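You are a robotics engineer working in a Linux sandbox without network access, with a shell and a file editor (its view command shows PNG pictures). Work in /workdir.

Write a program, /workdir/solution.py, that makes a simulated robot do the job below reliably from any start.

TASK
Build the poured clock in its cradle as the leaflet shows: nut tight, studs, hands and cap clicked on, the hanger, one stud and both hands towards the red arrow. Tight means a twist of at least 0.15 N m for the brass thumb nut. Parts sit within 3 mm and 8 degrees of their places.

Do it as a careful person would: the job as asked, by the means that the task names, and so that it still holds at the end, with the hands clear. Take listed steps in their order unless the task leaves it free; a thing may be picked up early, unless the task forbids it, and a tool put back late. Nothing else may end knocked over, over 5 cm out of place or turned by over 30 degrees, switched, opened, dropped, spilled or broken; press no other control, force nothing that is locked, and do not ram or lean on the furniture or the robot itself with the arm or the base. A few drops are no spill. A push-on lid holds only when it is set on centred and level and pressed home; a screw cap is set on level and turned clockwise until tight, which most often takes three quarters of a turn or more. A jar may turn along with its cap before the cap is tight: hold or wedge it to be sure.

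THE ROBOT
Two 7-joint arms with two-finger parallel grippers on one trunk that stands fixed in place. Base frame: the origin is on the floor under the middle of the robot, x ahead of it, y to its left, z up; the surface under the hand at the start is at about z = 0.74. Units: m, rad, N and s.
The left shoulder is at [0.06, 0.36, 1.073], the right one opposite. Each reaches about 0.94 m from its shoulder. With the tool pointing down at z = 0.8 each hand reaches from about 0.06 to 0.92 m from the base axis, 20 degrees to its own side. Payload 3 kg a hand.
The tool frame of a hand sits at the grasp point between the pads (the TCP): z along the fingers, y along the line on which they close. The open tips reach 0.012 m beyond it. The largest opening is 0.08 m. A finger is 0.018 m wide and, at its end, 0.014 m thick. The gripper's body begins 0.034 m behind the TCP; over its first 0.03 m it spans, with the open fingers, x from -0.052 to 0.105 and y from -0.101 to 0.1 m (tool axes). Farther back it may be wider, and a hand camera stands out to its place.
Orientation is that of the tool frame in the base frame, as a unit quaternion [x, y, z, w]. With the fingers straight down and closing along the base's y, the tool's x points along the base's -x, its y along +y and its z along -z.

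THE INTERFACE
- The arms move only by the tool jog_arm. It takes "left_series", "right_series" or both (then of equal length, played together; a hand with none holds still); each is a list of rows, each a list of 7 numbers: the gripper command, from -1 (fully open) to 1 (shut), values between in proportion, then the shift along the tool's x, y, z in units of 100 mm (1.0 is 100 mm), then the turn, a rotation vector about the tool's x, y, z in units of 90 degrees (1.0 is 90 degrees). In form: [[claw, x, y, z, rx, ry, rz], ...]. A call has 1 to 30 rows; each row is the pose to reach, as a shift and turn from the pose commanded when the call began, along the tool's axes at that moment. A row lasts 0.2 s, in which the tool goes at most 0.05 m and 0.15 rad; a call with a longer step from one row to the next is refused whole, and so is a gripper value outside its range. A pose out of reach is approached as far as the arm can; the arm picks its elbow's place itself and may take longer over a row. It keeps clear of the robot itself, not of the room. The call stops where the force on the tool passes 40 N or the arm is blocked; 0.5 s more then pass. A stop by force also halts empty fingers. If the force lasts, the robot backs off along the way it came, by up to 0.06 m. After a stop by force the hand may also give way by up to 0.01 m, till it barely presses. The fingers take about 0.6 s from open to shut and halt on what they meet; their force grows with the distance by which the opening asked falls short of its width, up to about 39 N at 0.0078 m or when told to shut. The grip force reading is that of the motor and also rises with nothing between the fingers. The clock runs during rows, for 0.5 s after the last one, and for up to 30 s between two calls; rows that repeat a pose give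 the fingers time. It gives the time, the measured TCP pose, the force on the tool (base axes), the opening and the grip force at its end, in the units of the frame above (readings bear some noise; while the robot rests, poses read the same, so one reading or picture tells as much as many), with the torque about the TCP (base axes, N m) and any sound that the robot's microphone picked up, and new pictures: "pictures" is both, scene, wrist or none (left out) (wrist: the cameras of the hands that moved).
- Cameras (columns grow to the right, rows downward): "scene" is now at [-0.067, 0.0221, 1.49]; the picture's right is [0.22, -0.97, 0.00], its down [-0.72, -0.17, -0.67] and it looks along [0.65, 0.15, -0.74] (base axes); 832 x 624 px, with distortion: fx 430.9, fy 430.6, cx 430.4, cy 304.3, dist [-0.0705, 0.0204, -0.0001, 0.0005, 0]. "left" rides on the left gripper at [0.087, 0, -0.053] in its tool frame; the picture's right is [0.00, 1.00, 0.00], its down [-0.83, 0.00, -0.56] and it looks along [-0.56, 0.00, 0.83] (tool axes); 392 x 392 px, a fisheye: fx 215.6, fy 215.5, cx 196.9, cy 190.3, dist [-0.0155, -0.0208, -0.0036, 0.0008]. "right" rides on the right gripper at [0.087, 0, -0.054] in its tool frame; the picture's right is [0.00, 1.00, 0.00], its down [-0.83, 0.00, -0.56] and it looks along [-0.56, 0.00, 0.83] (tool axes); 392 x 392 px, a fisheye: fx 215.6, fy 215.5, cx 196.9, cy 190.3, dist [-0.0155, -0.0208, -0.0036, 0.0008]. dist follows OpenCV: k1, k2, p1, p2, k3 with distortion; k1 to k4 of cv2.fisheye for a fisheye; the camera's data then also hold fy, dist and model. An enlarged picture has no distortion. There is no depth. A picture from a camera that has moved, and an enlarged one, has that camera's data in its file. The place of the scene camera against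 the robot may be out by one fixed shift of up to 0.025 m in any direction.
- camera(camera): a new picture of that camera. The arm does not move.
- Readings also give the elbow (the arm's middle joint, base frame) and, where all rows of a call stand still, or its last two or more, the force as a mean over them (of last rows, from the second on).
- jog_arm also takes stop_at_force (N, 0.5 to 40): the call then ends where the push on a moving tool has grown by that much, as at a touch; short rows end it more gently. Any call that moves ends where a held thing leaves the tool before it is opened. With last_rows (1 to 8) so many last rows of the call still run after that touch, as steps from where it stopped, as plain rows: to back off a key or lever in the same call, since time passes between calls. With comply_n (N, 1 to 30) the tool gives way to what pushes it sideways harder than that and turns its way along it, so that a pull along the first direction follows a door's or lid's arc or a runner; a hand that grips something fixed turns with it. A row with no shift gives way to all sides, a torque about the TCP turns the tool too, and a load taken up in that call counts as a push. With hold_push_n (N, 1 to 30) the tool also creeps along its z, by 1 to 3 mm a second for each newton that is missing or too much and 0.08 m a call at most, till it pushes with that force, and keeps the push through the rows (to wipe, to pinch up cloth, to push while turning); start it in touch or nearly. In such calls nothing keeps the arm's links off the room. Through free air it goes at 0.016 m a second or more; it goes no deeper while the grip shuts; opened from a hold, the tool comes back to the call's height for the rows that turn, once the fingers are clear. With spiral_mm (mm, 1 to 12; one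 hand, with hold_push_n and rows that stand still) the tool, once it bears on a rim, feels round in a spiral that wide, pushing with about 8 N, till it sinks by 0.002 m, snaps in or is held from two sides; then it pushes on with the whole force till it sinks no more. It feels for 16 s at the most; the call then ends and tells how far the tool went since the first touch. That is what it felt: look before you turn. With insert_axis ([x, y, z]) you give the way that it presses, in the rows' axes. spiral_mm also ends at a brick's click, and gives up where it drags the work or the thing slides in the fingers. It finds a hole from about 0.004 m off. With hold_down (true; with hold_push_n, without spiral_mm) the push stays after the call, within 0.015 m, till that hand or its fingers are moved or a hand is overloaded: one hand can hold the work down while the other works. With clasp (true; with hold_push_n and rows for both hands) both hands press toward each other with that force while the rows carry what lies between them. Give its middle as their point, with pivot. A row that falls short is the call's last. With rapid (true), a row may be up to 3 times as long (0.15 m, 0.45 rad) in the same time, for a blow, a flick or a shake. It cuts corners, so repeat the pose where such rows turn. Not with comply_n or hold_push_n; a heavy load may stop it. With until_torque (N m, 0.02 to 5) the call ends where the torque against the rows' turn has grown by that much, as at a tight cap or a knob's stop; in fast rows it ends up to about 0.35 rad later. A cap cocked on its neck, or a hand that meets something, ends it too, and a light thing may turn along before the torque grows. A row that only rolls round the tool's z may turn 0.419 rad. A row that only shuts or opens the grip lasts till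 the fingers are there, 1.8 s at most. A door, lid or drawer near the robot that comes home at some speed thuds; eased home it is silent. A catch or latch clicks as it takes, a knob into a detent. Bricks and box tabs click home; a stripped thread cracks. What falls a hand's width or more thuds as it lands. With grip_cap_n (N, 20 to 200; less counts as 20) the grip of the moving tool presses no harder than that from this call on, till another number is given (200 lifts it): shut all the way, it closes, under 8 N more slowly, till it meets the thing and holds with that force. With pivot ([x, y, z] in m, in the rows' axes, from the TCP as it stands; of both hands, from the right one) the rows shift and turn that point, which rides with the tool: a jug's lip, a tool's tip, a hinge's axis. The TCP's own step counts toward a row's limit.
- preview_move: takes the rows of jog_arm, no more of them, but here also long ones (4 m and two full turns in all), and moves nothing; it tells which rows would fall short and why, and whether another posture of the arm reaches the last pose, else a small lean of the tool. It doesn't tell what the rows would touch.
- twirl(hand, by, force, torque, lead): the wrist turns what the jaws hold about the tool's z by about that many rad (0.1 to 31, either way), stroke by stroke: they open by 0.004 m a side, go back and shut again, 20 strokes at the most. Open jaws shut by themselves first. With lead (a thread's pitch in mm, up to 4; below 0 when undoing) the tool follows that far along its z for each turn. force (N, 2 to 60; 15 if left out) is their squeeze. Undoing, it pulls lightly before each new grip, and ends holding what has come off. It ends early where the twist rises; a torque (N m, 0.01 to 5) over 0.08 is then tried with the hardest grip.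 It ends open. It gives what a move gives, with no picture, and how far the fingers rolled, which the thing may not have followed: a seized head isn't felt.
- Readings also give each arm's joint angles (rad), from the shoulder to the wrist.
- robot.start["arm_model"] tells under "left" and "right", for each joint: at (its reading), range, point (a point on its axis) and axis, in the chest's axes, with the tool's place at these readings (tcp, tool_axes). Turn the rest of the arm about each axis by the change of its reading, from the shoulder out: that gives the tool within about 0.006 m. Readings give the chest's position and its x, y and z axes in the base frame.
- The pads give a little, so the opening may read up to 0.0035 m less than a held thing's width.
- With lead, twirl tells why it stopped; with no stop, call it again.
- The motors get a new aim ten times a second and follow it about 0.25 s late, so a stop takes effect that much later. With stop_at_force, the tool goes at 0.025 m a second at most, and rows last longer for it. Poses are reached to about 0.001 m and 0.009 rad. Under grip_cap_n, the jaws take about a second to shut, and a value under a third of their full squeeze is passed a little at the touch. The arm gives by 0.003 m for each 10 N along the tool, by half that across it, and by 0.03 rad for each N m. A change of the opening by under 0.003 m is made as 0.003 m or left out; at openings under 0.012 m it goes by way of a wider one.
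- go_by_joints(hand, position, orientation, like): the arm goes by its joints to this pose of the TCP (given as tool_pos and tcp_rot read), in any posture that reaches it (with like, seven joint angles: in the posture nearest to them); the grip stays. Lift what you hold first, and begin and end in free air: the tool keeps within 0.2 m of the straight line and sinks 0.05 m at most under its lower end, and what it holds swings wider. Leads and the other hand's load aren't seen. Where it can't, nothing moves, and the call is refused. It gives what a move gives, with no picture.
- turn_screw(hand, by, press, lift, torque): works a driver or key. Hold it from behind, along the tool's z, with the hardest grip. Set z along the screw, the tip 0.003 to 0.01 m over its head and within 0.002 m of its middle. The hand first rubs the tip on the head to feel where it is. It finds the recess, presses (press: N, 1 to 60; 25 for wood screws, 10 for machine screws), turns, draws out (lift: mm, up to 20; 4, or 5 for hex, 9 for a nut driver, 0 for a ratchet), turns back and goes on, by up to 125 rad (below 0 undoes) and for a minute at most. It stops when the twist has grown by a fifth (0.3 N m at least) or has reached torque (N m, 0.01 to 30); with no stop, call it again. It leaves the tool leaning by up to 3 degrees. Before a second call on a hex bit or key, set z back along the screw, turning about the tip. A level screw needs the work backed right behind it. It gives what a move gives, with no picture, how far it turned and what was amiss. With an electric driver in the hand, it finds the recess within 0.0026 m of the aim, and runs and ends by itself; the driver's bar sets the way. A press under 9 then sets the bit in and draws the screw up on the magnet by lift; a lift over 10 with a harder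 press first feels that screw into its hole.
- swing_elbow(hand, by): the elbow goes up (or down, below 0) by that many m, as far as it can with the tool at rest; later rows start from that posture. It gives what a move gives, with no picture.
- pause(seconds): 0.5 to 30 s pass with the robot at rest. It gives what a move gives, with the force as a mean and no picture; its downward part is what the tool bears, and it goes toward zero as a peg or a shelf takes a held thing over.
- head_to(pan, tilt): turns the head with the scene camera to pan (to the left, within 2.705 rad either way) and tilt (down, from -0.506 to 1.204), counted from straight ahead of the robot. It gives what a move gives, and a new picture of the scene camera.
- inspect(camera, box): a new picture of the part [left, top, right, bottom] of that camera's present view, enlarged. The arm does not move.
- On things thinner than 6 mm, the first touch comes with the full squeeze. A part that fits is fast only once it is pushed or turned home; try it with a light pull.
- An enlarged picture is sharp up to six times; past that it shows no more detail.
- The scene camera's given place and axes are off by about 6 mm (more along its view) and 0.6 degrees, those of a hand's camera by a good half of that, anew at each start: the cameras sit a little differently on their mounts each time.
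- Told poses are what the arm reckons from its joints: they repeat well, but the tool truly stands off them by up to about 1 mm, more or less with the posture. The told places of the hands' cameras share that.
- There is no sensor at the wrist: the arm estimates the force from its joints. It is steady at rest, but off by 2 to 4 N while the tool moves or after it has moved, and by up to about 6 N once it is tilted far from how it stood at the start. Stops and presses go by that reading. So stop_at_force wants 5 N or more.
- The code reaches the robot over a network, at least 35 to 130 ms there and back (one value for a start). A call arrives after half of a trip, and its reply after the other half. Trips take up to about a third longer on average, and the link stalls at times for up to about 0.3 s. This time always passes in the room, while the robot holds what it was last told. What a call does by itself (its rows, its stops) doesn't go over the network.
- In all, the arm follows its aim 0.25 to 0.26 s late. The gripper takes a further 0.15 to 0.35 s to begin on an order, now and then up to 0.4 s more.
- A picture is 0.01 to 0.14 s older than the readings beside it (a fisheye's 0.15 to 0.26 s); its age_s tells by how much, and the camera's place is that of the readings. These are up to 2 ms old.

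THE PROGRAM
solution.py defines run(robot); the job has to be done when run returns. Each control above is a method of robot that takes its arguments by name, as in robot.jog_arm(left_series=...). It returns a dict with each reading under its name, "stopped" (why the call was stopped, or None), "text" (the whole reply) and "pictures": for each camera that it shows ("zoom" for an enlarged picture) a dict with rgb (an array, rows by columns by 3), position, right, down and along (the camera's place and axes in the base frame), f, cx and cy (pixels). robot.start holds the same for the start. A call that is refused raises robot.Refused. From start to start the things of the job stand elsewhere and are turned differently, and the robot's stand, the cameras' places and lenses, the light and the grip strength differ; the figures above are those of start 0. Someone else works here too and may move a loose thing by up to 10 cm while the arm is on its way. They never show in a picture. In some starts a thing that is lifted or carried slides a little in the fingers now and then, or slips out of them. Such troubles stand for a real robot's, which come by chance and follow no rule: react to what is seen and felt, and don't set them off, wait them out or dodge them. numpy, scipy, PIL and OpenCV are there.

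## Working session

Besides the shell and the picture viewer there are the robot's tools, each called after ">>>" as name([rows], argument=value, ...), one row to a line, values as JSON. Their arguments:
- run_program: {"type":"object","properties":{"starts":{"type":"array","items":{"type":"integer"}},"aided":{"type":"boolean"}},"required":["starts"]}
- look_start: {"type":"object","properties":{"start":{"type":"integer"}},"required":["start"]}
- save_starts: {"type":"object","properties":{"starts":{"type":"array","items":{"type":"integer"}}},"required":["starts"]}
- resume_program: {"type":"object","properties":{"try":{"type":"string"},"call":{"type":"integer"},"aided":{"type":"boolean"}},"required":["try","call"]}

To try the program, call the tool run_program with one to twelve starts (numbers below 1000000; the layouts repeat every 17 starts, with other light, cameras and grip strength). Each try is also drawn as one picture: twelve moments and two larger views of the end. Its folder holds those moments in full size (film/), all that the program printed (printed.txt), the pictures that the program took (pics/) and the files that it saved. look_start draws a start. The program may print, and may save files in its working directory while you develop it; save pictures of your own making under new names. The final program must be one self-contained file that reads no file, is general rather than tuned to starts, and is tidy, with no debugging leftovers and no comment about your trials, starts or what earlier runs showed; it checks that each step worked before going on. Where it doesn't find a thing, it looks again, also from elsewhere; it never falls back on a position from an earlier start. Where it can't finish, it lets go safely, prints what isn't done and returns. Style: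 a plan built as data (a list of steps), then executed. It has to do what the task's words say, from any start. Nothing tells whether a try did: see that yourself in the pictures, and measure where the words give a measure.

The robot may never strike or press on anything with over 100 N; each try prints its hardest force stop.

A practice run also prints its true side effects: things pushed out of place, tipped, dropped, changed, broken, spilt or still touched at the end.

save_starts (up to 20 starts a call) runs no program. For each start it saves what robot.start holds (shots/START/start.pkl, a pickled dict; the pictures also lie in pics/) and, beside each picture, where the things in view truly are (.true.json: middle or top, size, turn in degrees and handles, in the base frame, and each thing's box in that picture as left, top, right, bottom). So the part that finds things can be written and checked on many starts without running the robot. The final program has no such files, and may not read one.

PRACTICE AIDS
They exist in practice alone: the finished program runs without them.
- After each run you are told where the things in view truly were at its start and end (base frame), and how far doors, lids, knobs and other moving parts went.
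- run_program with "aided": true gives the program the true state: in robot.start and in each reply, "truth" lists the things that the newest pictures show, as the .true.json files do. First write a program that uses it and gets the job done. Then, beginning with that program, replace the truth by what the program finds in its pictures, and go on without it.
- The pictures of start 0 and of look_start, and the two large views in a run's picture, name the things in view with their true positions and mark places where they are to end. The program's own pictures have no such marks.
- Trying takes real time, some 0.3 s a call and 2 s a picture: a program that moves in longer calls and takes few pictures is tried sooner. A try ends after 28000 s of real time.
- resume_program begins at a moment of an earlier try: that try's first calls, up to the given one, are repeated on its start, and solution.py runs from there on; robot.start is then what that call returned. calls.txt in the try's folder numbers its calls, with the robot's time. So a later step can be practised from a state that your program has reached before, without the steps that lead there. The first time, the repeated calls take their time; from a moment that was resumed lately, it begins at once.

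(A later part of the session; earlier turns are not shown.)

```bash
cd /workdir; cat src/c_parts.py src/d_arm.py
```

```text
# ---------------------------------------------------------------- the parts

# A part's frame has its origin in the middle of the underside (for a stud: of its head), z along the shaft
# and x towards the hanger, the arrow or the tip. The cradle's origin is on the table, under the nest.

def pointer(cue, length):
    blade = np.vstack([block([x], [-half, half], [0.8, 3]) for x, half in ((4, 4.7), (length - 8, 3.5), (length, 0))])
    return [(cue, blade), (cue, drum(8.2, 0, 4))]


def facing_sides():
    """The edges of both finger pads, fully open, as their own camera sees them (tool frame)."""
    edges = MM * np.array([[(9.3, 41.5, 9.35), (9.3, 46.5, 9.35)], [(9.7, 48.75, 8.3), (9.7, 48.9, -4.2)],
                           [(8.5, 48, -5.7), (-6.5, 47.85, -5.7)], [(-7.6, 46, -5.63), (-7.6, 42, -5.63)]])
    return [("dark", (edge * [1, side, 1])[::side]) for edge in edges for side in (1, -1)]


def placed(shape, pose):
    return [(cue, pose(solid)) for cue, solid in shape]


def points_of(shape):
    return np.vstack([solid for _, solid in shape])


PADS = facing_sides()
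CASE = np.vstack([block([-27.7, 27.7], [-26.5, 26.5], [1, 14.6]), block([-26.5, 26.5], [-27.7, 27.7], [1, 14.6]),
                  block([-26.5, 26.5], [-26.5, 26.5], [0, 15.7])])
HANGER = block([28, 46], [-8, 8], [0, 2])
SHAFT = [("brass", drum(4.6, 16, 30)), (None, drum(2.5, 31, 38)), ("brass", drum(1.5, 38, 47))]
BASE = [("brass", block([-101.2, 131.2], [-101.2, 101.2], [0, 18])),
        ("red", np.vstack([block([99.5], [-12.5, 12.5], [18]), block([128], [0], [18])]))]
POSTS = [("dark", drum(6.7, 21, 45.6, at=corner)) for corner in product((-50, 50), repeat=2)]
NEST = [block([-33, 33], [-33, 33], [30])] + [block([17 * x, 33 * x], [17 * y, 33 * y], [37])
                                              for x, y in product((-1, 1), repeat=2)]
STUD = [("shiny brass", np.vstack([drum(2.45, 0, -4), drum(1.5, -5.4)])),
        ("shiny brass", np.vstack([drum(6.42, 0, 8), drum(5.7, 8.7)]))]
NUT = [("shiny brass", drum(11.2, 0, 9.1)), ("dark", drum(4.3, 9.1))]
CAP = [("red", np.vstack([drum(6.46, 0.1, 8.1), drum(5.8, 8.75)]))]
PERCH = [block([-5.5, 5.5], [-5.5, 5.5], [0]), block([0, 62], [-2, 2], [0.8])]  # the stand under each clock hand
HOLE_CIRCLE = 71.3

# The ways in which a thing may rest: a turn, and by how many degrees about x, y and z it may differ from that.
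UPRIGHT = [(np.eye(3), (0.5, 0.5, 0.1))]
LYING, ON_PIN_AND_RIM = ([(turn(z=yaw) @ turn(y=tilt * DEG), (0.5, 0.5, 10)) for yaw in np.arange(0, 360, 30) * DEG]
                         for tilt in (90, 48))
LEANING = [(turn(*level(way) * 26 * DEG), (6, 6, 0.1)) for way in np.arange(0, 360, 60) * DEG]
SQUARE = [(turn(z=yaw), 6) for yaw in np.arange(0, 90, 15) * DEG]
POINTING = [(np.eye(3), (2, 2, 5)), (turn(y=20 * DEG), 5)]


class Part:
    """A kind of thing. The fingers take it by a body of this width and height, keeping off its lowest part.

    It stands a foot above the ground, and can be taken alike from so many sides (0: it is round).
    """

    def __init__(self, shape, rests, width, height, foot=0.0, sides=0, keep_off=-np.inf, middle=None):
        self.shape, self.rests, self.sides = shape, rests, sides
        self.rolls = any(rot[2, 2] < 0.1 for rot, _ in rests)
        self.width, self.height, self.foot, self.keep_off = MM * np.array([width, height, foot, keep_off])
        self.middle = MM * np.array(middle or (0, 0, height / 2))


PARTS = {
    "cradle": Part(BASE + POSTS, [(np.eye(3), (0.1, 0.1, 3))], 200, 18, sides=1, middle=(109, 0, 18)),
    "movement": Part([("dark", CASE)] + SHAFT, SQUARE, 56, 16, sides=4, keep_off=3.5),
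    "face": Part([("blue", drum(85, 0, 6, count=90))], [(np.eye(3), (1.5, 1.5, 0.1))], 170, 6),
    "nut": Part(NUT, UPRIGHT + LEANING, 22.5, 9, keep_off=2),
    "stud": Part(STUD, UPRIGHT + LYING + ON_PIN_AND_RIM, 13, 8.7, foot=5.4),
    "yellow hand": Part(pointer("yellow", 44), POINTING, 16, 4, foot=8, sides=2, keep_off=-1),
    "white hand": Part(pointer("white", 62.3), POINTING, 16, 4, foot=8, sides=2, keep_off=-1),
    "cap": Part(CAP, UPRIGHT + LYING, 13, 8.75),
}


def identify(kind, views, rough, doubt):
    """The pose of a thing whose middle is within about this doubt (mm) of where the rough pose has it."""
    part = PARTS[kind]
    middle = Pose(rough(part.middle), rough.rot) if kind != "cradle" else rough @ Pose(part.middle)
    guesses = [guess(middle @ Pose(rot=rot) @ Pose(-part.middle), (doubt, doubt, 4), turns) for rot, turns in part.rests]
    found = likeliest(views, part.shape, guesses)
    if kind == "movement":
        quarters = [found.pose @ flat((0, 0, 0), yaw) for yaw in np.arange(4) * 90 * DEG]
        return found._replace(pose=max(quarters, key=lambda pose: hanger_clarity(views, pose)))
    if part.rolls and found.pose.tilt < 20 * DEG and top_roughness(views, found.pose) > 0.05:
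        flipped = found.pose @ Pose(2 * part.middle, turn(x=np.pi))
        return likeliest(views, part.shape, [guess(flipped, 1.5, 0.5)])
    return found


def hanger_clarity(views, pose):
    """How clearly edges show where the hanger of a movement in this pose would have them."""
    clarity = []
    for view in views:
        outline = view.outline([("dark", HANGER), (None, CASE * [1.08, 1.08, 1])], pose, 3)
        pixels = view.project(outline.points)[:, None] + np.arange(-3, 4)[:, None] * outline.normals[:, None]
        clarity.extend(np.minimum(np.ptp(np.nan_to_num(view.contrast(outline, pixels, 1)), axis=1), 0.1))
    return np.sum(clarity) / (len(clarity) + 20)


def top_roughness(views, pose):
    """How uneven the top of a stud or cap looks. It is plain unless the pin or the hole is up."""
    points = np.vstack([drum(radius, 9, count=24) for radius in (1, 2, 3, 4)])
    plane = np.c_[points[:, :2], np.ones(len(points))]
    shades = [np.nan_to_num(np.log(view.sample(pose(points)[None])[0].sum(1))) for view in views]
    return min((shade - plane @ np.linalg.lstsq(plane, shade, rcond=None)[0]).std() for shade in shades)


def hole_bearing(views, face):
    """The bearing of one of the four stud holes of the face."""
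    rings = np.array([face(drum(HOLE_CIRCLE + offset, 6, count=720)) for offset in (-0.8, 0, 0.8)])
    dark = np.concatenate([CUES["hole"](*view.sample(rings).transpose(2, 0, 1)).mean(0).reshape(4, -1) for view in views])
    profile = np.nanmean(dark, axis=0)
    return face.yaw + np.argmax(sum(np.roll(profile, step) for step in range(-3, 4))) * 0.5 * DEG

# ---------------------------------------------------------------- the arms

TIP = 12.3 * MM  # how far the fingers reach beyond the TCP
WIDEST = 0.08
FULL_STRETCH = 0.715  # from the shoulder to the wrist
BODY = np.vstack([block(range(-32, 33, 16), range(-102, 103, 17), [-39]), block([-32, 32], [-102, 102], [-65, -90]),
                  block([-54], range(-45, 46, 15), [-46, -90]), block([50, 67, 84, 101], range(-36, 37, 18), [-50]),
                  block([101], [-36, 0, 36], [-90]), drum(75, -140, -200, -260, count=10)])  # points on a hand


def finger_points(width, opening):
    """Points all over the fingers on their way between two openings (tool frame)."""
    return np.vstack([block(np.linspace(-9, 9, 5), side * np.linspace(width / 2 / MM, opening / 2 / MM + thick, 6), [z])
                      for side in (-1, 1) for z, thick in ((TIP / MM, 14), (3, 15), (-6, 17), (-20, 25))])


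def finger_solids(opening):
    """What the fingers hide from their camera (tool frame)."""
    return [block([-x, x], side * (opening / 2 / MM + np.array(ys)), zs) for side in (-1, 1)
            for x, ys, zs in ((10.5, [0.5, 13], [-7, 10.5]), (13, [3, 28], [-45, -4]))]


class Chain:
    """The joints of one arm, to tell which poses it reaches."""

    def __init__(self, model, chest):
        self.rest = np.array(model["at"])
        self.low, self.high = np.array(model["range"]).T
        self.axes = np.array(model["axis"]) @ chest.rot.T
        self.points = chest(model["point"])
        self.tool = chest @ Pose(model["tcp"], np.array(model["tool_axes"]).T)

    def forward(self, joints):
        moved, points, axes = Pose(), [], []
        for point, axis, angle in zip(self.points, self.axes, joints - self.rest):
            points.append(moved(point))
            axes.append(moved.rot @ axis)
            rot = turn(*axis * angle)
            moved = moved @ Pose(point - rot @ point, rot)
        tool = moved @ self.tool
        return tool, np.hstack([np.cross(axes, tool.at - points), axes]).T

    def solve(self, pose, joints, rounds):
        """Joint angles for a pose, starting from the given ones, and by how much they miss it."""
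        for _ in range(rounds):
            tool, jacobian = self.forward(joints)
            error = np.r_[pose.at - tool.at, rotvec(pose.rot @ tool.rot.T)]
            inverse = jacobian.T @ np.linalg.inv(jacobian @ jacobian.T + 1e-4 * np.eye(6))
            ease = np.maximum(0, self.low + 0.3 - joints) - np.maximum(0, joints - self.high + 0.3)
            step = inverse @ error + 0.3 * (ease - inverse @ jacobian @ ease)
            joints = np.clip(joints + step * min(1, 0.4 / (abs(step).max() + 1e-9)), self.low, self.high)
        return joints, norm(error[:3]) + 0.1 * norm(error[3:])


class Arm:
    """One arm with its gripper. It keeps track of the commanded pose, from which rows are counted."""

    def __init__(self, rig, side):
        self.rig, self.side = rig, side
        start = rig.robot.start
        self.chain = Chain(start["arm_model"][side], Pose(start["chest position"], np.array(start["chest axes"]).T))
        self.shoulder = self.chain.points[0]
        rest = self.chain.tool
        self.middle_twist = (bearing(-rest.rot[:, 0]) - bearing(rest.at - self.shoulder) + self.chain.axes[6, 2]
                             * ((self.chain.low[6] + self.chain.high[6]) / 2 - self.chain.rest[6]))
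        outward = np.sign(self.shoulder[1])
        self.parking = Pose([0.34, outward * 0.5, TABLE + 0.27], attitude(outward * 15 * DEG))
        self.home = self.posture(self.parking)[0]
        self.optics = start["pictures"][side]
        self.lens = self.pose.inverse @ View(self.optics).camera
        self.opening, self.load, self.hold = self.reading("grip_width"), None, None
        self.take_measured()

    def reading(self, name):
        return self.rig.readings[f"{self.side}_{name}"]

    @property
    def pose(self):
        return Pose(self.reading("tool_pos"), Rotation.from_quat(self.reading("tcp_rot")).as_matrix())

    @property
    def force(self):
        return np.array(self.reading("ft_force"))

    @property
    def is_parked(self):
        return norm(self.aim.at - self.parking.at) < 0.02

    def grips(self, kind):
        """Tells whether the fingers stand as they do with such a part between them."""
        part = PARTS[kind]
        return abs(self.reading("grip_width") + MM - (part.height if kind == "face" else part.width)) < 2.5 * MM

    def take_measured(self):
        self.aim, self.doubt, self.samples = self.pose, np.inf, 0

    def polar(self, pose):
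        """A pose as distance, azimuth, height, twist and swing about this shoulder."""
        offset = pose.at - self.shoulder
        rot = turn(z=-bearing(offset)) @ pose.rot @ DOWN
        swing = np.cross(UP, rot[:, 2])
        swing *= np.arctan2(norm(swing), rot[2, 2]) / max(norm(swing), 1e-9)
        twist = self.middle_twist + wrap(bearing(turn(*-swing) @ rot[:, 0]) - self.middle_twist)
        return np.array([norm(offset[:2]), bearing(offset), offset[2], twist, *swing[:2]])

    def arc(self, start, end, count, pull_in=0.0):
        """Poses from one to the other that stay within the range of the wrist."""
        first, last = self.polar(start), self.polar(end)
        poses = []
        for share in np.linspace(0, 1, count + 1)[1:]:
            distance, azimuth, height, twist, *swing = first + (last - first) * share
            place = self.shoulder + (distance - pull_in * np.sin(np.pi * share)) * level(azimuth) + height * UP
            poses.append(Pose(place, turn(z=azimuth) @ turn(*swing) @ attitude(twist)))
        return poses

    def stretch(self, pose):
        x, y, z = pose.inverse(self.shoulder)
        return np.hypot(np.hypot(x, y) - 0.088, z + 0.207)

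    def strain(self, pose):
        """How awkward a pose is for this arm: near 0 when easy, infinite when out of reach."""
        stretch, twist = self.stretch(pose), abs(self.polar(pose)[3] - self.middle_twist)
        if stretch > FULL_STRETCH or twist > 158 * DEG:
            return np.inf
        return (max(0, stretch - 0.68) / 0.025) ** 2 + (max(0, twist - 110 * DEG) / (45 * DEG)) ** 2

    def posture(self, pose):
        """The joint angles with which the arm gets to a pose from its first one, and by how much they miss it."""
        joints = self.chain.rest
        for between in self.arc(self.chain.tool, pose, 5):
            joints, _ = self.chain.solve(between, joints, 3)
        return self.chain.solve(pose, joints, 12)

    def reaches(self, pose):
        if np.isinf(self.strain(pose)):
            return False
        joints, miss = self.posture(pose)
        return miss < 2 * MM and min((joints - self.chain.low).min(), (self.chain.high - joints).min()) > 0.12

    def follow(self, poses, openings=None, touching=False, **options):
        """Goes through the poses, a row for each, and returns the last reply."""
        rows = list(zip(poses, openings or [self.opening] * len(poses)))
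        travelled = norm(poses[-1].at - self.aim.at)
        while rows:
            count = 15 if len(rows) > 15 and norm(np.ptp([self.polar(pose)[3] for pose, _ in rows[:30]])) > 2.5 else 30
            batch, rows = rows[:count], rows[count:]
            series = []
            for pose, opening in batch:
                step = self.aim.inverse @ pose
                series.append([float(np.clip(1 - 2 * opening / WIDEST, -1, 1)), *(10 * step.at).tolist(),
                               *(rotvec(step.rot) / (90 * DEG)).tolist()])
            reply = self.rig.call("jog_arm", **{f"{self.side}_series": series}, **options)
            self.aim, self.opening = batch[-1]
            if reply["stopped"]:
                self.take_measured()
                if self.load and "left the tool" in reply["stopped"]:
                    kind, self.load = self.load, None
                    raise Trouble(f"the {kind} has slipped out of the fingers")
                if not touching:
                    raise Trouble(f"the {self.side} arm was stopped: {reply['stopped']}")
                return reply
        if not touching:
            self.settle(travelled)
        return reply

    def settle(self, travelled):
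        """In free air the measured pose scatters about the commanded one, so it corrects the account."""
        measured = self.pose
        miss, twist = measured.at - self.aim.at, rotvec(measured.rot @ self.aim.rot.T)
        if np.isfinite(self.doubt) and (norm(miss) > 6 * MM or norm(twist) > 2 * DEG):
            self.take_measured()
            raise Trouble(f"the {self.side} arm fell short")
        self.samples = min(self.samples + 1, 6)
        self.doubt = min(self.doubt, 1.0) + (0.003 * travelled) ** 2
        gain = self.doubt / (self.doubt + (0.45 * MM) ** 2)
        self.doubt *= 1 - gain
        self.aim = Pose(self.aim.at + gain * miss, turn(*twist / self.samples) @ self.aim.rot)

    def line(self, start, end, step):
        swing = rotvec(end.rot @ start.rot.T)
        count = int(max(norm(end.at - start.at) / step, norm(swing) / min(0.12, 5 * step))) + 1
        return [Pose(start.at + (end.at - start.at) * share, turn(*swing * share) @ start.rot)
                for share in np.linspace(0, 1, count + 1)[1:]]

    def move(self, pose, opening=None, step=0.03, rest=1, **options):
        """Goes straight to a pose and stays there for some rows."""
        self.opening = self.opening if opening is None else opening
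        return self.follow(self.line(self.aim, pose, step) + [pose] * rest, **options)

    def grip(self, opening, **options):
        self.move(self.aim, opening, rest=0, **options)

    def clear(self, pose, terrain):
        """Tells whether the hand and its load stay well above everything in this pose."""
        return terrain.clearance(pose(np.vstack([BODY, finger_points(0, WIDEST), *self.carried()])), 20) > 12 * MM

    def drawn_in(self, pose):
        """The pose, or one nearer to the shoulder if it is too far."""
        while self.stretch(pose) > FULL_STRETCH:
            pose += -2 * MM * level(bearing(pose.at - self.shoulder))
        return pose

    def travel(self, pose, terrain, opening=None):
        """Goes up, over and down to a pose, as low as the things on the way allow."""
        for pull_in, height in product((0, 0.08), TABLE + np.array([0.07, 0.1, 0.13, 0.17, 0.22, 0.28])):
            start, end = (self.drawn_in(stop + max(0, height - stop.at[2]) * UP) for stop in (self.aim, pose))
            distance, azimuth, rise, twist, *swing = abs(self.polar(end) - self.polar(start))
            count = max((np.hypot(distance + np.pi * pull_in, rise) + 0.9 * azimuth) / 0.04,
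                        (azimuth + twist + norm(swing)) / 0.13)
            way = self.arc(start, end, int(count) + 1, pull_in)
            if all(self.clear(between, terrain) for between in [start] + way):
                break
        if opening is not None and abs(opening - self.opening) > MM:
            self.move(start, rest=0)
            self.opening = opening
        self.follow(self.line(self.aim, start, 0.03) + way + self.line(end, pose, 0.03) + [pose] * 3)

    def park(self, terrain, opening=None):
        """Goes out of the way. The elbow stays where steep leans have taken it, so it is set back there."""
        self.travel(self.parking, terrain, opening)
        if abs(self.reading("joint angles") - self.home).max() > 0.4:
            with suppress(Trouble):
                self.rig.call("go_by_joints", hand=self.side, position=self.parking.at.tolist(), like=self.home.tolist(),
                              orientation=Rotation.from_matrix(self.parking.rot).as_quat().tolist())
            self.take_measured()

    def lower(self, pose, slow=8 * MM, force=5):
        """Goes down to a pose, feeling its way at the end, and returns how far above it the tool stopped."""
        if self.aim.at[2] > pose.at[2] + slow + MM:
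            self.move(pose + slow * UP, step=0.01, rest=0)
        self.move(pose, step=1.5 * MM, touching=True, stop_at_force=force)
        return self.pose.at[2] - pose.at[2]

    def rise(self, height):
        above = Pose([*self.aim.at[:2], self.pose.at[2] + height], self.aim.rot)
        self.move(self.drawn_in(above) if height > 0.03 else above, step=8 * MM, rest=0)

    def look(self, points, margin):
        """An enlarged view of these points and the margin (mm) round them, with the fingers ruled out."""
        view = self.rig.zoom(self.side, self.optics, (self.pose @ self.lens).inverse(padded(points, margin)))
        view.camera = self.pose @ self.lens
        view.blank([self.pose(solid) for solid in finger_solids(self.reading("grip_width"))])
        return view

    def carried(self):
        return [self.hold(solid) for _, solid in PARTS[self.load].shape] if self.load else []

    def calibrate(self):
        """Finds how the camera really sits on the open gripper, from the finger pads in its picture."""
        view = self.rig.zoom(self.side, self.optics, self.lens.inverse(padded(points_of(PADS), 10)))
        view.camera = self.lens
        pads = observe(view, PADS, guess(Pose(), 4, (0.35, 0.01, 0.35)), blur=0.01)
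        if pads.support > 0.6:
            self.lens = pads.pose.inverse @ self.lens


class Rig:
    """The robot with its newest readings."""

    def __init__(self, robot):
        self.robot, self.readings, self.snapped = robot, robot.start, False
        self.arms = [Arm(self, "left"), Arm(self, "right")]

    def call(self, control, **arguments):
        try:
            reply = getattr(self.robot, control)(**arguments)
        except self.robot.Refused as refusal:
            raise Trouble(f"{control} was refused: {refusal}") from refusal
        if "left_tool_pos" in reply:
            self.readings = reply
        self.snapped |= "snap" in str(reply.get("heard"))
        return reply

    def zoom(self, camera, optics, points):
        """An enlarged view that takes in these points, given in the camera's own frame."""
        matrix = np.array([[optics["f"], 0, optics["cx"]], [0, optics["fy"], optics["cy"]], [0, 0, 1]])
        project = cv2.fisheye.projectPoints if optics["model"] == "fisheye" else cv2.projectPoints
        ahead = np.maximum(points, [-np.inf, -np.inf, 0.02])[None]
        pixels = project(ahead, np.zeros(3), np.zeros(3), matrix, np.array(optics["dist"]))[0].reshape(-1, 2)
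        size = np.array(optics["rgb"].shape[1::-1])
        half = size * np.clip((np.ptp(pixels, axis=0) / size).max(), 1 / 6, 0.9) / 2
        middle = np.clip((pixels.min(0) + pixels.max(0)) / 2, half, size - half)
        box = np.rint([*middle - half, *middle + half]).astype(int).tolist()
        return View(self.call("inspect", camera=camera, box=box)["pictures"]["zoom"])
```

```bash
cd /workdir; cat src/e_survey.py src/f_plan.py
```

```text
# ---------------------------------------------------------------- the bench from afar

BOARD = TABLE + 9 * MM
BENCH = np.dstack([*np.mgrid[310:1050, -660:700] * MM, np.full((740, 1360), BOARD)])  # a map with cells of 1 mm


def cells(points):
    """The rows and columns of the map for these points."""
    index = np.clip(np.rint((points[..., :2] - BENCH[0, 0, :2]) / MM), 0, np.array(BENCH.shape[:2]) - 1).astype(int)
    return index[..., 0], index[..., 1]


def opened(mask, size):
    return cv2.morphologyEx(mask.astype(np.uint8), cv2.MORPH_OPEN, np.ones((size, size), np.uint8)) > 0


def closed(mask, size):
    return ~opened(~mask, size)


def grown(values, size):
    return cv2.dilate(values * np.float32(1), np.ones((size, size), np.uint8)).astype(values.dtype)


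def hulls(mask, least):
    """The convex hulls of those patches of a mask that cover at least this many cells."""
    contours, _ = cv2.findContours(mask.astype(np.uint8), cv2.RETR_EXTERNAL, cv2.CHAIN_APPROX_SIMPLE)
    filled = np.zeros(mask.shape, np.uint8)
    for contour in contours:
        if cv2.contourArea(contour) >= least:
            cv2.fillConvexPoly(filled, cv2.convexHull(contour), 1)
    return filled > 0


def spots(mask, radius):
    """The middles of the patches of a mask that are about this large or larger, the fullest first."""
    smooth = cv2.blur(cv2.blur(mask.astype(np.float32), (radius * 3 // 2 | 1,) * 2), (radius * 3 // 2 | 1,) * 2)
    tops = (smooth > 0.55) & (smooth >= grown(smooth, 3 * radius | 1) - 0.02)
    middles = np.rint(cv2.connectedComponentsWithStats(tops.astype(np.uint8))[3][1:]).astype(int)
    return [BENCH[row, column] for column, row in sorted(middles, key=lambda middle: -smooth[middle[1], middle[0]])]


def share(mask, points):
    return mask[cells(points)].mean()


class Terrain:
    """The height of whatever stands on each cell of the bench."""

    def __init__(self, heights, solids=()):
        self.heights, self.widened = heights.astype(np.float32), {}
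        for solid in solids:
            outline = cv2.convexHull(np.int32(cells(solid)[::-1]).T)
            patch = cv2.fillConvexPoly(np.zeros_like(self.heights), outline, float(solid[:, 2].max()))
            self.heights = np.maximum(self.heights, patch)

    def clearance(self, points, margin):
        """How far the points stay above everything that is within the margin (mm) of them."""
        if margin not in self.widened:
            self.widened[margin] = grown(self.heights, 2 * margin + 1)
        return (points[..., 2] - self.widened[margin][cells(points)]).min(-1)


class Survey:
    """Where things lie, roughly, from views that one camera took from one place."""

    def __init__(self, views):
        self.eye = views[0].camera.at
        rgb = np.fmax.reduce([view.sample(BENCH) for view in views])
        warmth = rgb[..., 0] / rgb[..., 2]
        tint = np.nanpercentile(warmth[::4, ::4], 25)
        grey = abs(warmth / tint - 1) < 0.05
        glaring = rgb.min(2) > 232
        rgb /= np.median(rgb[grey][::16], axis=0)  # the table's own colour becomes 1
        white = glaring | (rgb.min(2) > 1.15) & (abs(warmth / tint - 1.17) < 0.12)
        leaflet = np.maximum.accumulate(hulls(closed(white, 7) & (BENCH[..., 0] > 0.7), 6000), axis=0)
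        self.bench = hulls(opened(grey, 15), 20000) & ~leaflet
        r, g, b = cv2.split(np.where(self.bench[..., None], rgb, 1))
        red, gold = g < 0.45 * r, closed((b < 0.5 * g) & (r > 0.85 * g), 5)
        yellow = gold & (g > 0.85) & (b < 0.36 * g)
        brown = opened((b < 0.55 * r) & ~gold & ~red, 7)
        base, black = hulls(brown, 12000), hulls(opened(np.maximum(r, b) < 0.42, 15), 1500)
        self.blue = hulls(closed(b > 1.2 * r, 5), 12000)
        self.boards = hulls(opened((b < 0.78 * r) & ~gold & ~red & ~base, 15), 6000)
        wood = self.boards | hulls(closed(brown | self.blue, 9), 12000)
        on_face = self.blue & ~grown(red, 5) & opened((b < 1.1 * r) | (b < 0.7 * g), 3)
        brass = closed(gold | on_face | (b < 0.65 * g) & (r > 0.85 * g) & ~wood, 7) & (self.blue | ~black)
        self.ground = TABLE + np.maximum(9 * MM * self.standing(self.boards, -9 * MM), 1.6 * MM * leaflet.cumsum(0))
        self.ground[self.standing(brown & self.boards, 10 * MM)] = BOARD + 10 * MM
        self.things = {kind: [] for kind in PARTS}
        for spot in spots(self.blue, 75):
            self.add("face", spot, TABLE + 42 * MM)
        for spot in spots(black & ~self.blue, 28):
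            self.add("movement", spot)
        for spot in spots(closed(red, 5), 5):
            if self.blue[cells(spot)] or not any(self.add_cradle(board, spot) for board in spots(base, 90)):
                self.add("cap", spot)
        for spot in spots(brass, 6):
            if share(yellow, drum(4, 0) + spot) < 0.5:
                large = share(brass, block(range(-12, 13), range(-12, 13), [0]) + spot) > 0.55
                self.add("nut" if large else "stud", spot)
        self.add_pointers("white hand", white | on_face & (b > 1.1))
        self.add_pointers("yellow hand", brass & grown(yellow, 7))
        if not self.things["yellow hand"]:
            self.add_pointers("yellow hand", brass & grown(yellow, 81))

    def lifted(self, spot, height):
        """Where a thing is that shows at this spot of the map, if it is at this height."""
        return self.eye + (spot - self.eye) * (self.eye[2] - height) / (self.eye[2] - BOARD)

    def standing(self, mask, rise):
        """The footprint of slabs that show as this mask and reach this far up or down from the map."""
        return mask & mask[cells(self.eye + (BENCH - self.eye) / (1 - rise / (self.eye[2] - BOARD)))]

    def add(self, kind, spot, height=None, yaw=0.0, over=None):
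        """Notes a thing whose middle shows at a spot. It is borne by what shows there, or at another spot."""
        part = PARTS[kind]
        if height is None:
            above, over = part.foot + part.middle[2], spot if over is None else over
            on_board = self.boards[cells(self.lifted(over, BOARD + above))]
            height = above + (TABLE + 52 * MM if self.blue[cells(over)] else BOARD if on_board else TABLE)
        self.things[kind].append(flat(self.lifted(spot, height), yaw) @ Pose(-part.middle))

    def add_cradle(self, board, red):
        """Tells whether a red spot is the arrow on the cradle's board, and notes the cradle if so."""
        offset = (self.lifted(red, TABLE + 18 * MM) - self.lifted(board, TABLE + 9 * MM))[:2]
        is_arrow = abs(norm(offset) - 94 * MM) < 14 * MM
        if is_arrow:
            self.add("cradle", red, TABLE + 18 * MM, bearing(offset))
        return is_arrow

    def add_pointers(self, kind, mask):
        """Notes the long, thin patches of a mask as clock hands. They are thickest at the hub."""
        _, labels, sizes, _ = cv2.connectedComponentsWithStats(closed(mask, 5).astype(np.uint8))
        outside = grown(np.pad(~self.bench, 1, constant_values=True), 5)[1:-1, 1:-1]
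        for label in set(np.flatnonzero((sizes[:, 4] > 80) & (sizes[:, 4] < 1400))) - set(labels[outside]):
            points = BENCH[labels == label]
            axis = main_axis(points)
            along = (points - points.mean(0)) @ axis
            if 30 * MM < np.ptp(along) < 90 * MM and len(points) * MM ** 2 < 0.4 * np.ptp(along) ** 2:
                self.add(kind, points.mean(0) + (along.min() + 8 * MM) * axis, yaw=bearing(axis), over=points.mean(0))


class Head:
    """The head camera. Things that a hand has measured teach it where it really is."""

    DOUBT = np.r_[[16 * MM] * 3, [0.6 * DEG] * 3]
    HALVES = [block([270, 1000], sides, [TABLE / MM]) for sides in ((-20, 690), (-640, 70))]

    def __init__(self, rig):
        self.rig, self.lessons = rig, {}
        self.optics = rig.call("head_to", pan=0.0, tilt=0.8)["pictures"]["scene"]
        self.told = self.camera = View(self.optics).camera

    def look(self, points):
        view = self.rig.zoom("scene", self.optics, self.camera.inverse(points))
        view.camera = self.camera
        return view

    def refresh(self):
        self.views = [self.look(half) for half in self.HALVES]
        self.survey = Survey(self.views)

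    def learn(self, kind, seen, true):
        middle, spread = PARTS[kind].middle, 4 * MM if kind == "movement" else 1.5 * MM
        ray = self.camera.inverse(seen(middle))
        self.lessons[kind] = ray / norm(ray) / spread, true(middle)

        def misses(change):
            camera = nudged(self.told, change * self.DOUBT)
            return np.concatenate([change, *(np.cross(ray, camera.inverse(at)) for ray, at in self.lessons.values())])

        self.camera = nudged(self.told, least_squares(misses, np.zeros(6), loss="soft_l1", f_scale=2).x * self.DOUBT)
        for view in self.views:
            view.camera = self.camera
        self.survey = Survey(self.views)


# ---------------------------------------------------------------- choosing arm and grasp

GAP = 10 * MM  # by how much the fingers open wider than a part
TIP_LEANS = np.array([0, 10, -10, 20, -20]) * DEG
Route = namedtuple("Route", "cost arm hold pick place")  # hold: the part in the tool's frame; then two tool poses


def spun(pose, count=24):
    return [pose @ flat((0, 0, 0), yaw) for yaw in np.arange(count) * 2 * np.pi / count]


def alike(part, pose):
    """The poses in which a part is the same as in this one."""
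    return [pose] if part.sides else spun(pose)


def tips_on(frame, lean, across=0.0):
    """A leaning tool whose fingertips touch the origin of a frame, this far across from their middle."""
    rot = frame.rot @ attitude(0, lean)
    return Pose(frame.at - rot @ [8 * MM * np.sign(lean), across, TIP], rot)


def holds(part, rot):
    """The places between the pads for a part that is turned like this, each with its cost."""
    line = np.linspace(-0.5, 0.5, 29)[:, None] * part.height * rot[:, 2]
    for middle in block(range(-8, 9, 2), [0], np.arange(4, 14, 0.7)):
        x, _, z = (middle + line).T
        inside = np.min([9 * MM - abs(x), z + 6 * MM, TIP - z], axis=0)
        hold = Pose(middle - rot @ part.middle, rot)
        lowest = hold.inverse(block([-9, 9], [0], [TIP / MM]))[:, 2].min()
        if np.mean(inside > 0) * part.height > 2.5 * MM and lowest >= part.keep_off:
            yield 4 * (1 - np.clip(inside / (2 * MM), 0, 1).mean()) ** 2 + (middle[0] / (11 * MM)) ** 2, hold


def posture_cost(arm, tool):
    """Low for a tool that points down, within easy reach, with its camera towards the robot."""
    tilt, roll = np.arccos(np.clip(-tool.rot[2, 2], -1, 1)), abs(tool.rot[2, 1])
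    if tilt > 73 * DEG or roll > 0.6:
        return np.inf
    twist = wrap(bearing(tool.rot[:, 1]) - 90 * DEG - bearing(tool.at - arm.shoulder))
    return arm.strain(tool) + (tilt / (32 * DEG)) ** 2 + (roll / 0.35) ** 2 + (twist / np.pi) ** 2


def crowding_costs(terrain, tools, fingers):
    """For each tool pose: 0 with plenty of room round the fingers, infinite if the hand would touch something."""
    tips, body = (np.array([tool(points) for tool in tools]) for points in (fingers, BODY))
    room = {margin: terrain.clearance(tips, margin) / MM for margin in (0, 2, 5, 9)}
    costs = 4 * (room[2] < 0.5) + (room[5] < 0.5) + 0.3 * (room[9] < 0.5) + 0.3 * np.clip(2 - room[2], 0, 1.5)
    return np.where((room[0] < 0.5) | (terrain.clearance(body, 10) < 0), np.inf, costs)


def first_reached(arm, costs, tools):
    """The cheapest of these tool poses that the arm really reaches, with its cost."""
    for index in np.argsort(costs):
        if np.isfinite(costs[index]) and arm.reaches(tools[index]):
            return costs[index], tools[index]
    return np.inf, None


def best_pose(arms, terrain, tools, fingers):
    """The arm and the one of these tool poses that suit best. The pose is None if no arm gets to any."""
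    crowding = crowding_costs(terrain, tools, fingers)
    choices = [(*first_reached(arm, crowding + [posture_cost(arm, tool) for tool in tools], tools), arm) for arm in arms]
    _, tool, arm = min(choices, key=lambda choice: choice[0])
    return arm, tool


def plan_route(arms, terrain, part, starts, goals, leans):
    """The best way to take a part from one of the starts to one of the goals in one go, or None."""
    fingers, options = finger_points(part.width, part.width + GAP), []
    for arm, lean, side in product(arms, leans, spun(Pose(), part.sides or 1)):
        rot = attitude(0, lean).T @ side.rot
        grasp = Pose(TIP * UP, rot).inverse
        ends = [[(cost, pose) for pose in poses if np.isfinite(cost := posture_cost(arm, pose @ grasp))]
                for poses in (starts, goals)]
        if all(ends):
            least = sum(min(cost for cost, _ in end) for end in ends)
            options += [(least + cost, cost, arm, hold, ends) for cost, hold in holds(part, rot)]
    best = Route(np.inf, None, None, None, None)
    for least, hold_cost, arm, hold, ends in sorted(options, key=lambda option: option[0]):
        if least >= best.cost:
            break
        tools = [[pose @ hold.inverse for _, pose in end] for end in ends]
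        costs = [crowding_costs(terrain, poses, fingers) + [cost for cost, _ in end] for poses, end in zip(tools, ends)]
        if hold_cost + costs[0].min() + costs[1].min() < best.cost:
            (pick_cost, pick), (place_cost, place) = (first_reached(arm, *end) for end in zip(costs, tools))
            route = Route(hold_cost + pick_cost + place_cost, arm, hold, pick, place)
            best = min(best, route, key=lambda route: route.cost)
    return best if best.arm else None
```

```bash
cd /workdir; sed -n 1,400p src/g_job.py
```

```text
# ---------------------------------------------------------------- the job

POST_TOP, FACE_TOP, PIN_TIP = 46 * MM, 52 * MM, 77 * MM
ALL_LEANS = np.arange(-180, 180, 5) * DEG
RIM_HEADINGS = (np.array(sorted(range(-50, 51, 5), key=abs)) - 70) * DEG  # of the left fingers at the face's rim
LAYINGS = [(18, 25, 25), (21, 27, 13)]  # the face's slope, its height (mm), and how far askew of the posts it may be
CREEP = 0.6 * DEG  # the face turns about this far while the nut is tightened
ATTEMPTS = 7

Step = namedtuple("Step", "text action seats")


class Seat:
    """A part's place in the clock, from sizes in mm above the table.

    Until it is fastened the part rests proud of it. It comes down by the lead from where it first meets the shaft
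    or the hole, and stays higher by the miss if it is not in line. The camera aims by the landmark.
    """

    def __init__(self, kind, height, proud, lead, miss, landmark, radius=0.0, hour=0):
        self.kind, self.part = kind, PARTS[kind]
        self.pose = flat((0, 0, 0), -hour * 30 * DEG) @ Pose([radius * MM, 0, height * MM])
        self.proud, self.lead, self.miss = MM * np.array([proud, lead, miss])
        self.landmark = placed(landmark, Pose(-height * MM * UP))


def near_misses(twists=(0,)):
    """Small shifts and turns with which to feel for a hole, the likeliest first."""
    grid = sorted(product(range(-4, 5), range(-2, 3), twists), key=lambda miss: norm(np.multiply(miss, (1, 1.4, 1.3))))
    return [flat((1.1 * MM * x, 1.1 * MM * y, 0), 0.7 * DEG * twist) for x, y, twist in grid[:31 * len(twists)]]


def rim_grasp(arm, contact, heading, slope, opening):
    """A tool whose fingers point along the heading and down the slope, the lower pad's rear edge at the contact."""
    side = np.sign(arm.shoulder[1])
    rot = turn(z=heading + side * 90 * DEG) @ turn(x=side * (slope - 90 * DEG)) @ DOWN
    return Pose(contact + rot @ [0, -side * opening / 2, 6 * MM], rot)


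def lever_path(arm, underside, heading):
    """Tool poses and openings that slide under the rim of the face, lever it up, and then lift it pinched."""
    ahead, pivot = level(heading), underside + 55 * MM * level(heading)

    def at(lift, slope, opening):
        return rim_grasp(arm, pivot + 0.13 * (np.sin(lift) * UP - np.cos(lift) * ahead), heading, slope, opening)

    under = [(at(0, 39 * DEG, WIDEST) + (-3 * MM * UP - back * ahead), WIDEST) for back in np.linspace(0.04, 0, 11)]
    lever = [(at(8 * DEG * share, (39 + 2 * share) * DEG, opening), opening)
             for share, opening in np.linspace((0, WIDEST), (1, 0.021), 13)]
    pinched = [(at(lift, slope, (6 * MM + 18 * MM * np.sin(slope - lift)) / np.cos(slope - lift)), 0.0)
               for lift, slope in np.linspace((8, 41), (23, 23), 13)[1:] * DEG]
    return under, lever, pinched


def pinch(arm):
    """How the face sits in a tool that has levered it up."""
    return Pose([0, 0, 69 * MM], turn(x=np.sign(arm.shoulder[1]) * 90 * DEG)) @ Pose(-PARTS["face"].middle)


def laying_path(arm, start, underside):
    """Tool poses and openings that let the face down from the pinch onto its support, and draw back."""
    heading, first_slope = bearing(start.rot[:, 2]), np.arcsin(-start.rot[2, 2])
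    first = start([0, np.sign(arm.shoulder[1]) * 3 * MM, -6 * MM])
    last = np.r_[first[:2], underside - 4 * MM] - 4 * MM * level(heading)
    path = []
    for share in np.linspace(0, 1, 21)[1:]:
        opening, slope = min(WIDEST, 0.008 + 0.094 * share), first_slope + 20 * DEG * max(0, share - 0.4) / 0.6
        tool = rim_grasp(arm, first + (last - first) * share, heading, slope, opening)
        path.append((tool + max(0, start(BODY)[:, 2].min() - tool(BODY)[:, 2].min()) * UP, opening))
    return path + [(path[-1][0] + -back * level(heading), WIDEST) for back in np.linspace(0, 0.04, 9)[1:]]


class Job:
    """What is known of the bench and the clock, and the skills that the steps are made of."""

    def __init__(self, robot):
        self.rig = Rig(robot)
        self.arms = self.rig.arms
        self.head = self.clock = self.stand = None
        self.perches = {}
        self.terrain = Terrain(np.full(BENCH.shape[:2], TABLE + PIN_TIP))
        self.skew, self.attempt = 0.0, 0  # the skew is the turn of the face against the arrow
        self.fitted, self.begun = [], None  # the seats that are done, and the one whose part is on its way in
        self.tried, self.setbacks = [], 0  # where parts were sought in vain, and how often the held one has failed
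        self.jammed = False  # whether the part that is on its way in has to come out again

    # ------------------------------------------------------------ knowing where things are

    def get_ready(self):
        for arm in self.arms:
            arm.park(self.terrain, WIDEST)
            arm.calibrate()
        self.head = Head(self.rig)
        self.survey_bench()
        self.perches = {kind: pose for kind in ("yellow hand", "white hand") for pose in self.head.survey.things[kind]}

    def park(self, keep=None):
        for arm in self.arms:
            if arm is not keep and not arm.is_parked:
                arm.park(self.terrain)

    def has(self, kind):
        return any(seat.kind == kind for seat in self.fitted)

    def target(self, seat):
        return self.clock @ flat((0, 0, 0), self.skew if seat.kind == "stud" else 0) @ seat.pose

    def survey_bench(self):
        """Looks over the bench with the arms out of the way, and measures the cradle anew if it has moved."""
        for _ in range(4):
            self.park()
            self.head.refresh()
            self.map_bench()
            kind = "face" if self.has("face") else "cradle"
            seen = self.head.survey.things[kind][:1]
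            if self.clock and seen and self.is_where_it_was(kind, seen[0]):
                return
            self.measure_clock(kind, seen)
        raise Trouble("the cradle does not stay in one place")

    def is_where_it_was(self, kind, seen):
        middle, known = PARTS[kind].middle, self.clock + (POST_TOP * UP if kind == "face" else 0)
        turned = kind == "cradle" and abs(wrap(seen.yaw - known.yaw)) > 5 * DEG
        return off_ray(self.head.camera.at, seen(middle), known(middle)) < 5 * MM and not turned

    def measure_clock(self, kind, seen):
        rough = (seen or self.search_bench(kind))[0]
        if kind == "cradle":
            self.clock = None
            found = self.measure(kind, rough, 20)
        else:
            shape, rough = BASE + placed(PARTS["face"].shape, Pose(POST_TOP * UP)), flat([*rough.at[:2], TABLE])
            views = self.examine(rough(drum(150, 18)), 20)
            found = likeliest(views, shape, [guess(pose, (10, 10, 2), (0.1, 0.1, 5)) for pose in spun(rough)])
            if found.support < 0.6:
                raise Trouble("the cradle is not to be made out")
        self.clock = flat(found.pose.at, found.pose.yaw)
        if seen:
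            self.head.learn(kind, seen[0], self.clock + (POST_TOP * UP if kind == "face" else 0))

    def loose(self, survey, kind):
        """The things of a kind that a survey shows apart from the clock, the nearest first."""
        if self.has(kind) and kind != "stud":
            return []
        taken = [self.clock(PARTS["cradle"].middle)] if self.clock and kind == "cap" else []
        if kind in ("stud", "nut"):
            taken = [self.target(seat)([0, 0, 30 * MM if seat.kind == "movement" else 4 * MM]) for seat in self.fitted]
        things = [pose for pose in survey.things[kind]
                  if all(off_ray(survey.eye, pose(PARTS[kind].middle), point) > 16 * MM for point in taken)]
        return sorted(things, key=lambda pose: norm(pose.at[:2]))

    def map_bench(self, without=None):
        """Makes the terrain from the survey and the clock, leaving out the thing that is about to be taken."""
        survey, solids = self.head.survey, []
        for kind, part in PARTS.items():
            things = self.loose(survey, kind)
            if kind == "cradle" and self.clock:
                things, solids = [self.clock], [self.clock(solid) for solid in NEST]
            if without and without[0] == kind:
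                things = [pose for pose in things if off_ray(survey.eye, pose.at, without[1].at) > part.width / 2 + 8 * MM]
            things += [self.target(seat) for seat in self.fitted if seat.kind == kind]
            solids += [pose(solid) for pose in things for _, solid in part.shape]
        solids += [self.stand(drum(52, 0))] if self.stand else []
        solids += [perch(solid) for perch in self.perches.values() for solid in PERCH if perch not in (without or ())]
        self.terrain = Terrain(survey.ground, solids)

    def stations(self, arm, point, height):
        """Two poses from which the hand's camera has a point in view, from other sides at each attempt."""
        azimuth = bearing(point - arm.shoulder)
        heading = azimuth + (0, 50, -50)[self.attempt % 3] * DEG
        poses = []
        for offset in np.array([(0.06, -0.03, height + 0.03), (0, 0.03, height)]):
            for back, rise in sorted(product(np.arange(0, 0.3, 0.01), (0, 0.02, 0.04, 0.07)), key=sum):
                place = flat(point, heading)(offset) + rise * UP + back * (0.15 * UP - level(azimuth))
                lean = np.clip(4 * (back - offset[0]), 0, 20 * DEG)
                pose = Pose(place, turn(*level(azimuth - 90 * DEG) * lean) @ attitude(heading))
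                if arm.stretch(pose) < FULL_STRETCH - 0.01 and arm.clear(pose, self.terrain):
                    break
            poses.append(pose)
        return poses

    def nearest_arm(self, point):
        return min((arm for arm in self.arms if not arm.load), key=lambda arm: norm(point - arm.shoulder))

    def examine(self, points, margin, arm=None):
        """Two views of these points by a hand's camera."""
        middle = (points.min(0) + points.max(0)) / 2
        arm = arm or self.nearest_arm(middle)
        self.park(keep=arm)
        views = []
        for pose in self.stations(arm, middle, 0.04 + 0.35 * np.ptp(points, axis=0).max()):
            arm.travel(pose, self.terrain, WIDEST)
            views.append(arm.look(points, margin))
        return views

    def measure(self, kind, rough, doubt, arm=None):
        views = self.examine(rough(points_of(PARTS[kind].shape)), 2.2 * doubt + 4, arm)
        found = identify(kind, views, rough, doubt)
        if found.support < 0.6:
            raise Trouble(f"the {kind} is not where it was seen")
        return found

    def search_bench(self, kind):
        """Looks for a kind of thing with the hands' cameras, from places all over the bench."""
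        for distance, side in product((0.55, 0.72), (-0.2, 0.2, -0.45, 0.45)):
            spot = np.array([distance, side, TABLE])
            arm = self.nearest_arm(spot)
            self.park(keep=arm)
            arm.travel(arm.drawn_in(Pose(spot + 0.2 * UP, attitude(bearing(spot - arm.shoulder)))), self.terrain, WIDEST)
            things = self.loose(Survey([arm.look(spot[None], 250)]), kind)
            if things:
                return things
        raise Trouble(f"no {kind} is to be found")

    def failures_at(self, pose):
        return sum(norm(pose.at - spot) < 15 * MM for spot in self.tried)

    def find(self, kind):
        """Measures a loose thing of this kind and takes it off the terrain."""
        self.survey_bench()
        seen = self.loose(self.head.survey, kind)
        rough = min(seen or self.search_bench(kind), key=self.failures_at)
        doubt = 10 if self.failures_at(rough) else 7
        self.tried.append(rough.at)
        found = self.measure(kind, rough, doubt)
        if seen:
            self.head.learn(kind, rough, found.pose)
        if kind in self.perches and norm((found.pose.at - self.perches[kind].at)[:2]) < 12 * MM:
            self.perches[kind] = found.pose
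        self.map_bench(without=(kind, found.pose))
        return found

    # ------------------------------------------------------------ taking and placing

    def free_spot(self):
        """A bare place on the table that both arms reach."""
        candidates = sorted(block(range(400, 520, 10), range(-200, 201, 20), [TABLE / MM]),
                            key=lambda spot: norm(spot[:2] - [0.46, 0]))
        for margin, spot in product((100, 60, 35), candidates):
            if self.terrain.clearance(spot[None], margin) > -MM:
                return spot
        raise Trouble("there is no free place on the table")

    def stopovers(self, part):
        """The poses in which a part may be put down on the way: upright ones, and ones on its side."""
        spot = self.free_spot()
        upright = spun(Pose(spot - points_of(part.shape)[:, 2].min() * UP))
        lying = [pose @ Pose(rot=turn(y=90 * DEG) @ turn(z=half)) @ Pose(-part.middle)
                 for pose in spun(Pose(spot + part.width / 2 * UP)) for half in (0, np.pi)]
        return upright, lying if part.rolls else []

    def detours(self, part, start, goals):
        """Sets of poses on the table that take a part nearer to the goals, the most useful first."""
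        upright, lying = self.stopovers(part)
        middle = Pose(upright[0](part.middle))
        if start.tilt < 60 * DEG:
            yield upright
        onward = plan_route(self.arms, self.terrain, part, lying, goals, ALL_LEANS)
        if onward:
            pose = onward.pick @ onward.hold
            yield [pose @ Pose(part.middle, turn(y=tip * DEG) @ turn(z=half)) @ Pose(-part.middle) + 2 * MM * UP
                   for tip in (0, 15, -15) for half in (0, np.pi)]
        yield [pose @ Pose(rot=start.rot) @ Pose(-part.middle) for pose in spun(middle)]

    def rests(self, seat):
        return alike(seat.part, self.target(seat) + seat.proud * UP)

    def take(self, seats, found):
        """Takes a part so that it can go into one of the seats, by way of the table if need be. Returns the arm."""
        kind, part = seats[0].kind, seats[0].part
        for _ in range(4):
            found = found or self.find(kind)
            start = self.grounded(part, found.pose)

            def first_route(choices, leans=ALL_LEANS):
                routes = (plan_route(self.arms, self.terrain, part, alike(part, start), goals, leans) for goals in choices)
                return next(filter(None, routes), None)

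            direct = first_route(map(self.rests, seats), [0.0] if kind == "nut" else ALL_LEANS)
            route = direct or first_route(self.detours(part, start, sum(map(self.rests, seats), [])))
            if not route or self.failures_at(start) > 2 and kind != "movement":
                self.drag_clear(kind, start)
            else:
                self.pick(kind, found, start, route)
                if direct:
                    return route.arm
                self.put_down(route.arm, route.place @ route.hold)
            found = None
        raise Trouble(f"the {kind} does not come within reach of its place")

    def drag_clear(self, kind, start):
        """Slides a small part under the fingertips to where there is more room round it."""
        part, fingers = PARTS[kind], finger_points(0, 0)
        body, middle = start(points_of(part.shape)), start(part.middle)
        top = Pose(middle + (part.height if start.tilt < 45 * DEG else part.width) / 2 * UP)
        tools = [tips_on(*choice) for choice in product(spun(top), TIP_LEANS, (0, 12 * MM, -12 * MM))]
        arm, touch = best_pose(self.arms, self.terrain, tools, fingers)
        if not touch or kind == "movement":
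            raise Trouble(f"there is no way to take the {kind}")

        def room(shift):
            swept = np.vstack([body, touch(fingers)]) + np.linspace(0.2, 1, 9)[:, None, None] * shift
            gaps = [self.terrain.clearance((middle + shift)[None], margin) for margin in range(0, 41, 5)]
            is_free = self.terrain.clearance(swept, 0).min() > -1.5 * MM and arm.strain(touch + shift) < 3
            return is_free * (10 + np.sum(np.greater(gaps, 0)) - 3 * (gaps[0] > part.width / 2 + 2 * MM) - norm(shift))

        shift = max((length * level(way * DEG) for length in (0.02, 0.03, 0.045) for way in range(0, 360, 15)), key=room)
        self.park(keep=arm)
        arm.travel(touch + 0.02 * UP, self.terrain, 0.0)
        self.rub(arm, touch, lambda pose: pose + shift)
        self.tried = []

    def rub(self, arm, touch, moved):
        """Sets the fingertips lightly on a thing and takes it along to the pose that the function gives."""
        arm.lower(touch + -3 * MM * UP, slow=7 * MM)
        start = arm.pose + -1.5 * MM * UP
        arm.follow([start] + arm.line(start, moved(start), 8 * MM), touching=True)
        arm.rise(0.03)

    def grounded(self, part, pose):
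        """The pose with its height set right against the terrain, if it is only a little off."""
        gap = self.terrain.clearance(pose(points_of(part.shape)), 0)
        return pose + (-gap if abs(gap) < 2 * MM else 0) * UP

    def sight(self, arm, hover, shape, estimate, opening=None):
        """Locates a thing under a tool pose, first with the hand turned aside, and ends in that pose.

        A camera tells best what is to its left and right, so the thing's height is left open in each view.
        For a view that fails, there is one from another side.
        """
        pivot, way = Pose(estimate.pose.at), (-1) ** self.attempt * DEG
        turned = [pivot @ flat(12 * MM * UP, yaw * way) @ pivot.inverse @ hover for yaw in (80, -80, 55, -55, 30, -30)]
        crowding = crowding_costs(self.terrain, turned, finger_points(0, opening or arm.reading("grip_width")))
        aside = (pose for pose, cost in zip(turned, crowding) if cost + arm.strain(pose) < 3 and arm.reaches(pose))
        from_above = hover.rot[2, 0] > np.sin(40 * DEG)
        stations = [*islice(aside, 0 if from_above else 1), hover]
        wanted = len(stations)
        for pose in chain(stations, islice(aside, 2)):
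            arm.travel(pose, self.terrain, opening)
            seen = self.spot(arm, shape, widened(estimate, (0.1, 0.1, 0.8)))
            estimate, wanted = seen or estimate, wanted - bool(seen)
            if not wanted:
                if pose is not hover:
                    arm.travel(hover, self.terrain, opening)
                return estimate.pose
        return None

    def spot(self, arm, shape, estimate):
        """Improves an estimate, and that of the held part, from where the hand is. None if the view does not tell."""
        held = placed(PARTS[arm.load].shape, arm.pose @ arm.hold) if arm.load else []
        view = arm.look(points_of(held + placed(shape, estimate.pose)), 8)
        if arm.load:
            self.check_load(arm)
            if view.is_dazzled(PARTS[arm.load].shape, arm.pose @ arm.hold) or not self.see_load(arm, view):
                return None
            view.blank([arm.pose(solid) for solid in arm.carried()])
        seen = observe(view, shape, estimate)
        return seen if seen.support > 0.45 and not view.is_dazzled(shape, estimate.pose) else None

    def pick(self, kind, found, start, route):
        arm, part = route.arm, PARTS[kind]
        self.park(keep=arm)
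        seen = self.sight(arm, route.pick + 0.025 * UP, part.shape, widened(found, 1.5), min(WIDEST, part.width + 2 * GAP))
        if not seen:
            raise Trouble(f"the {kind} has moved")
        tool = route.pick + (seen.at - start.at)
        arm.grip(part.width + GAP)
        if arm.lower(tool) > 2 * MM:
            raise Trouble(f"something is in the way at the {kind}")
        arm.grip(0)
        if not arm.grips(kind):
            raise Trouble(f"the fingers do not close on the {kind}")
        place = arm.pose.inverse(tool(route.hold.at))
        arm.load, arm.hold = kind, Pose(place * [1, 0, 1], route.hold.rot)
        self.tried, self.setbacks, self.jammed = [], 0, False
        arm.rise(0.03)
        self.check_load(arm)

    def check_load(self, arm):
        if not arm.grips(arm.load):
            raise Trouble(f"the {arm.load} is not properly between the fingers")

    def see_load(self, arm, view):
        """Sees how the held part sits between the fingers, and tells whether that could be made out."""
        part = PARTS[arm.load]
        view.camera, camera = arm.lens, view.camera
        sight_line = arm.hold.inverse(arm.lens.at) - part.middle
        end_on = abs(sight_line[2]) > 0.9 * norm(sight_line)  # then the outline does not tell the tilt
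        turns = np.array([0.3, 0.1 if end_on else 2.5, 2 if part.sides == 2 else 0.3])
        seen = observe(view, part.shape, guess(arm.hold, (0.1, 0.3, 1), turns))
        if seen.support < 0.6:
            slid = observe(view, part.shape, guess(arm.hold, (2, 0.3, 3), turns * [1, 3, 3]))
            seen = slid if slid.support > max(0.55, seen.support + 0.15) else seen
        view.camera, arm.hold = camera, seen.pose if seen.support > 0.35 else arm.hold
        return seen.support > 0.35

    def let_go(self, arm):
        arm.move(arm.aim, min(WIDEST, arm.reading("grip_width") + GAP), rest=3, touching=True)
```

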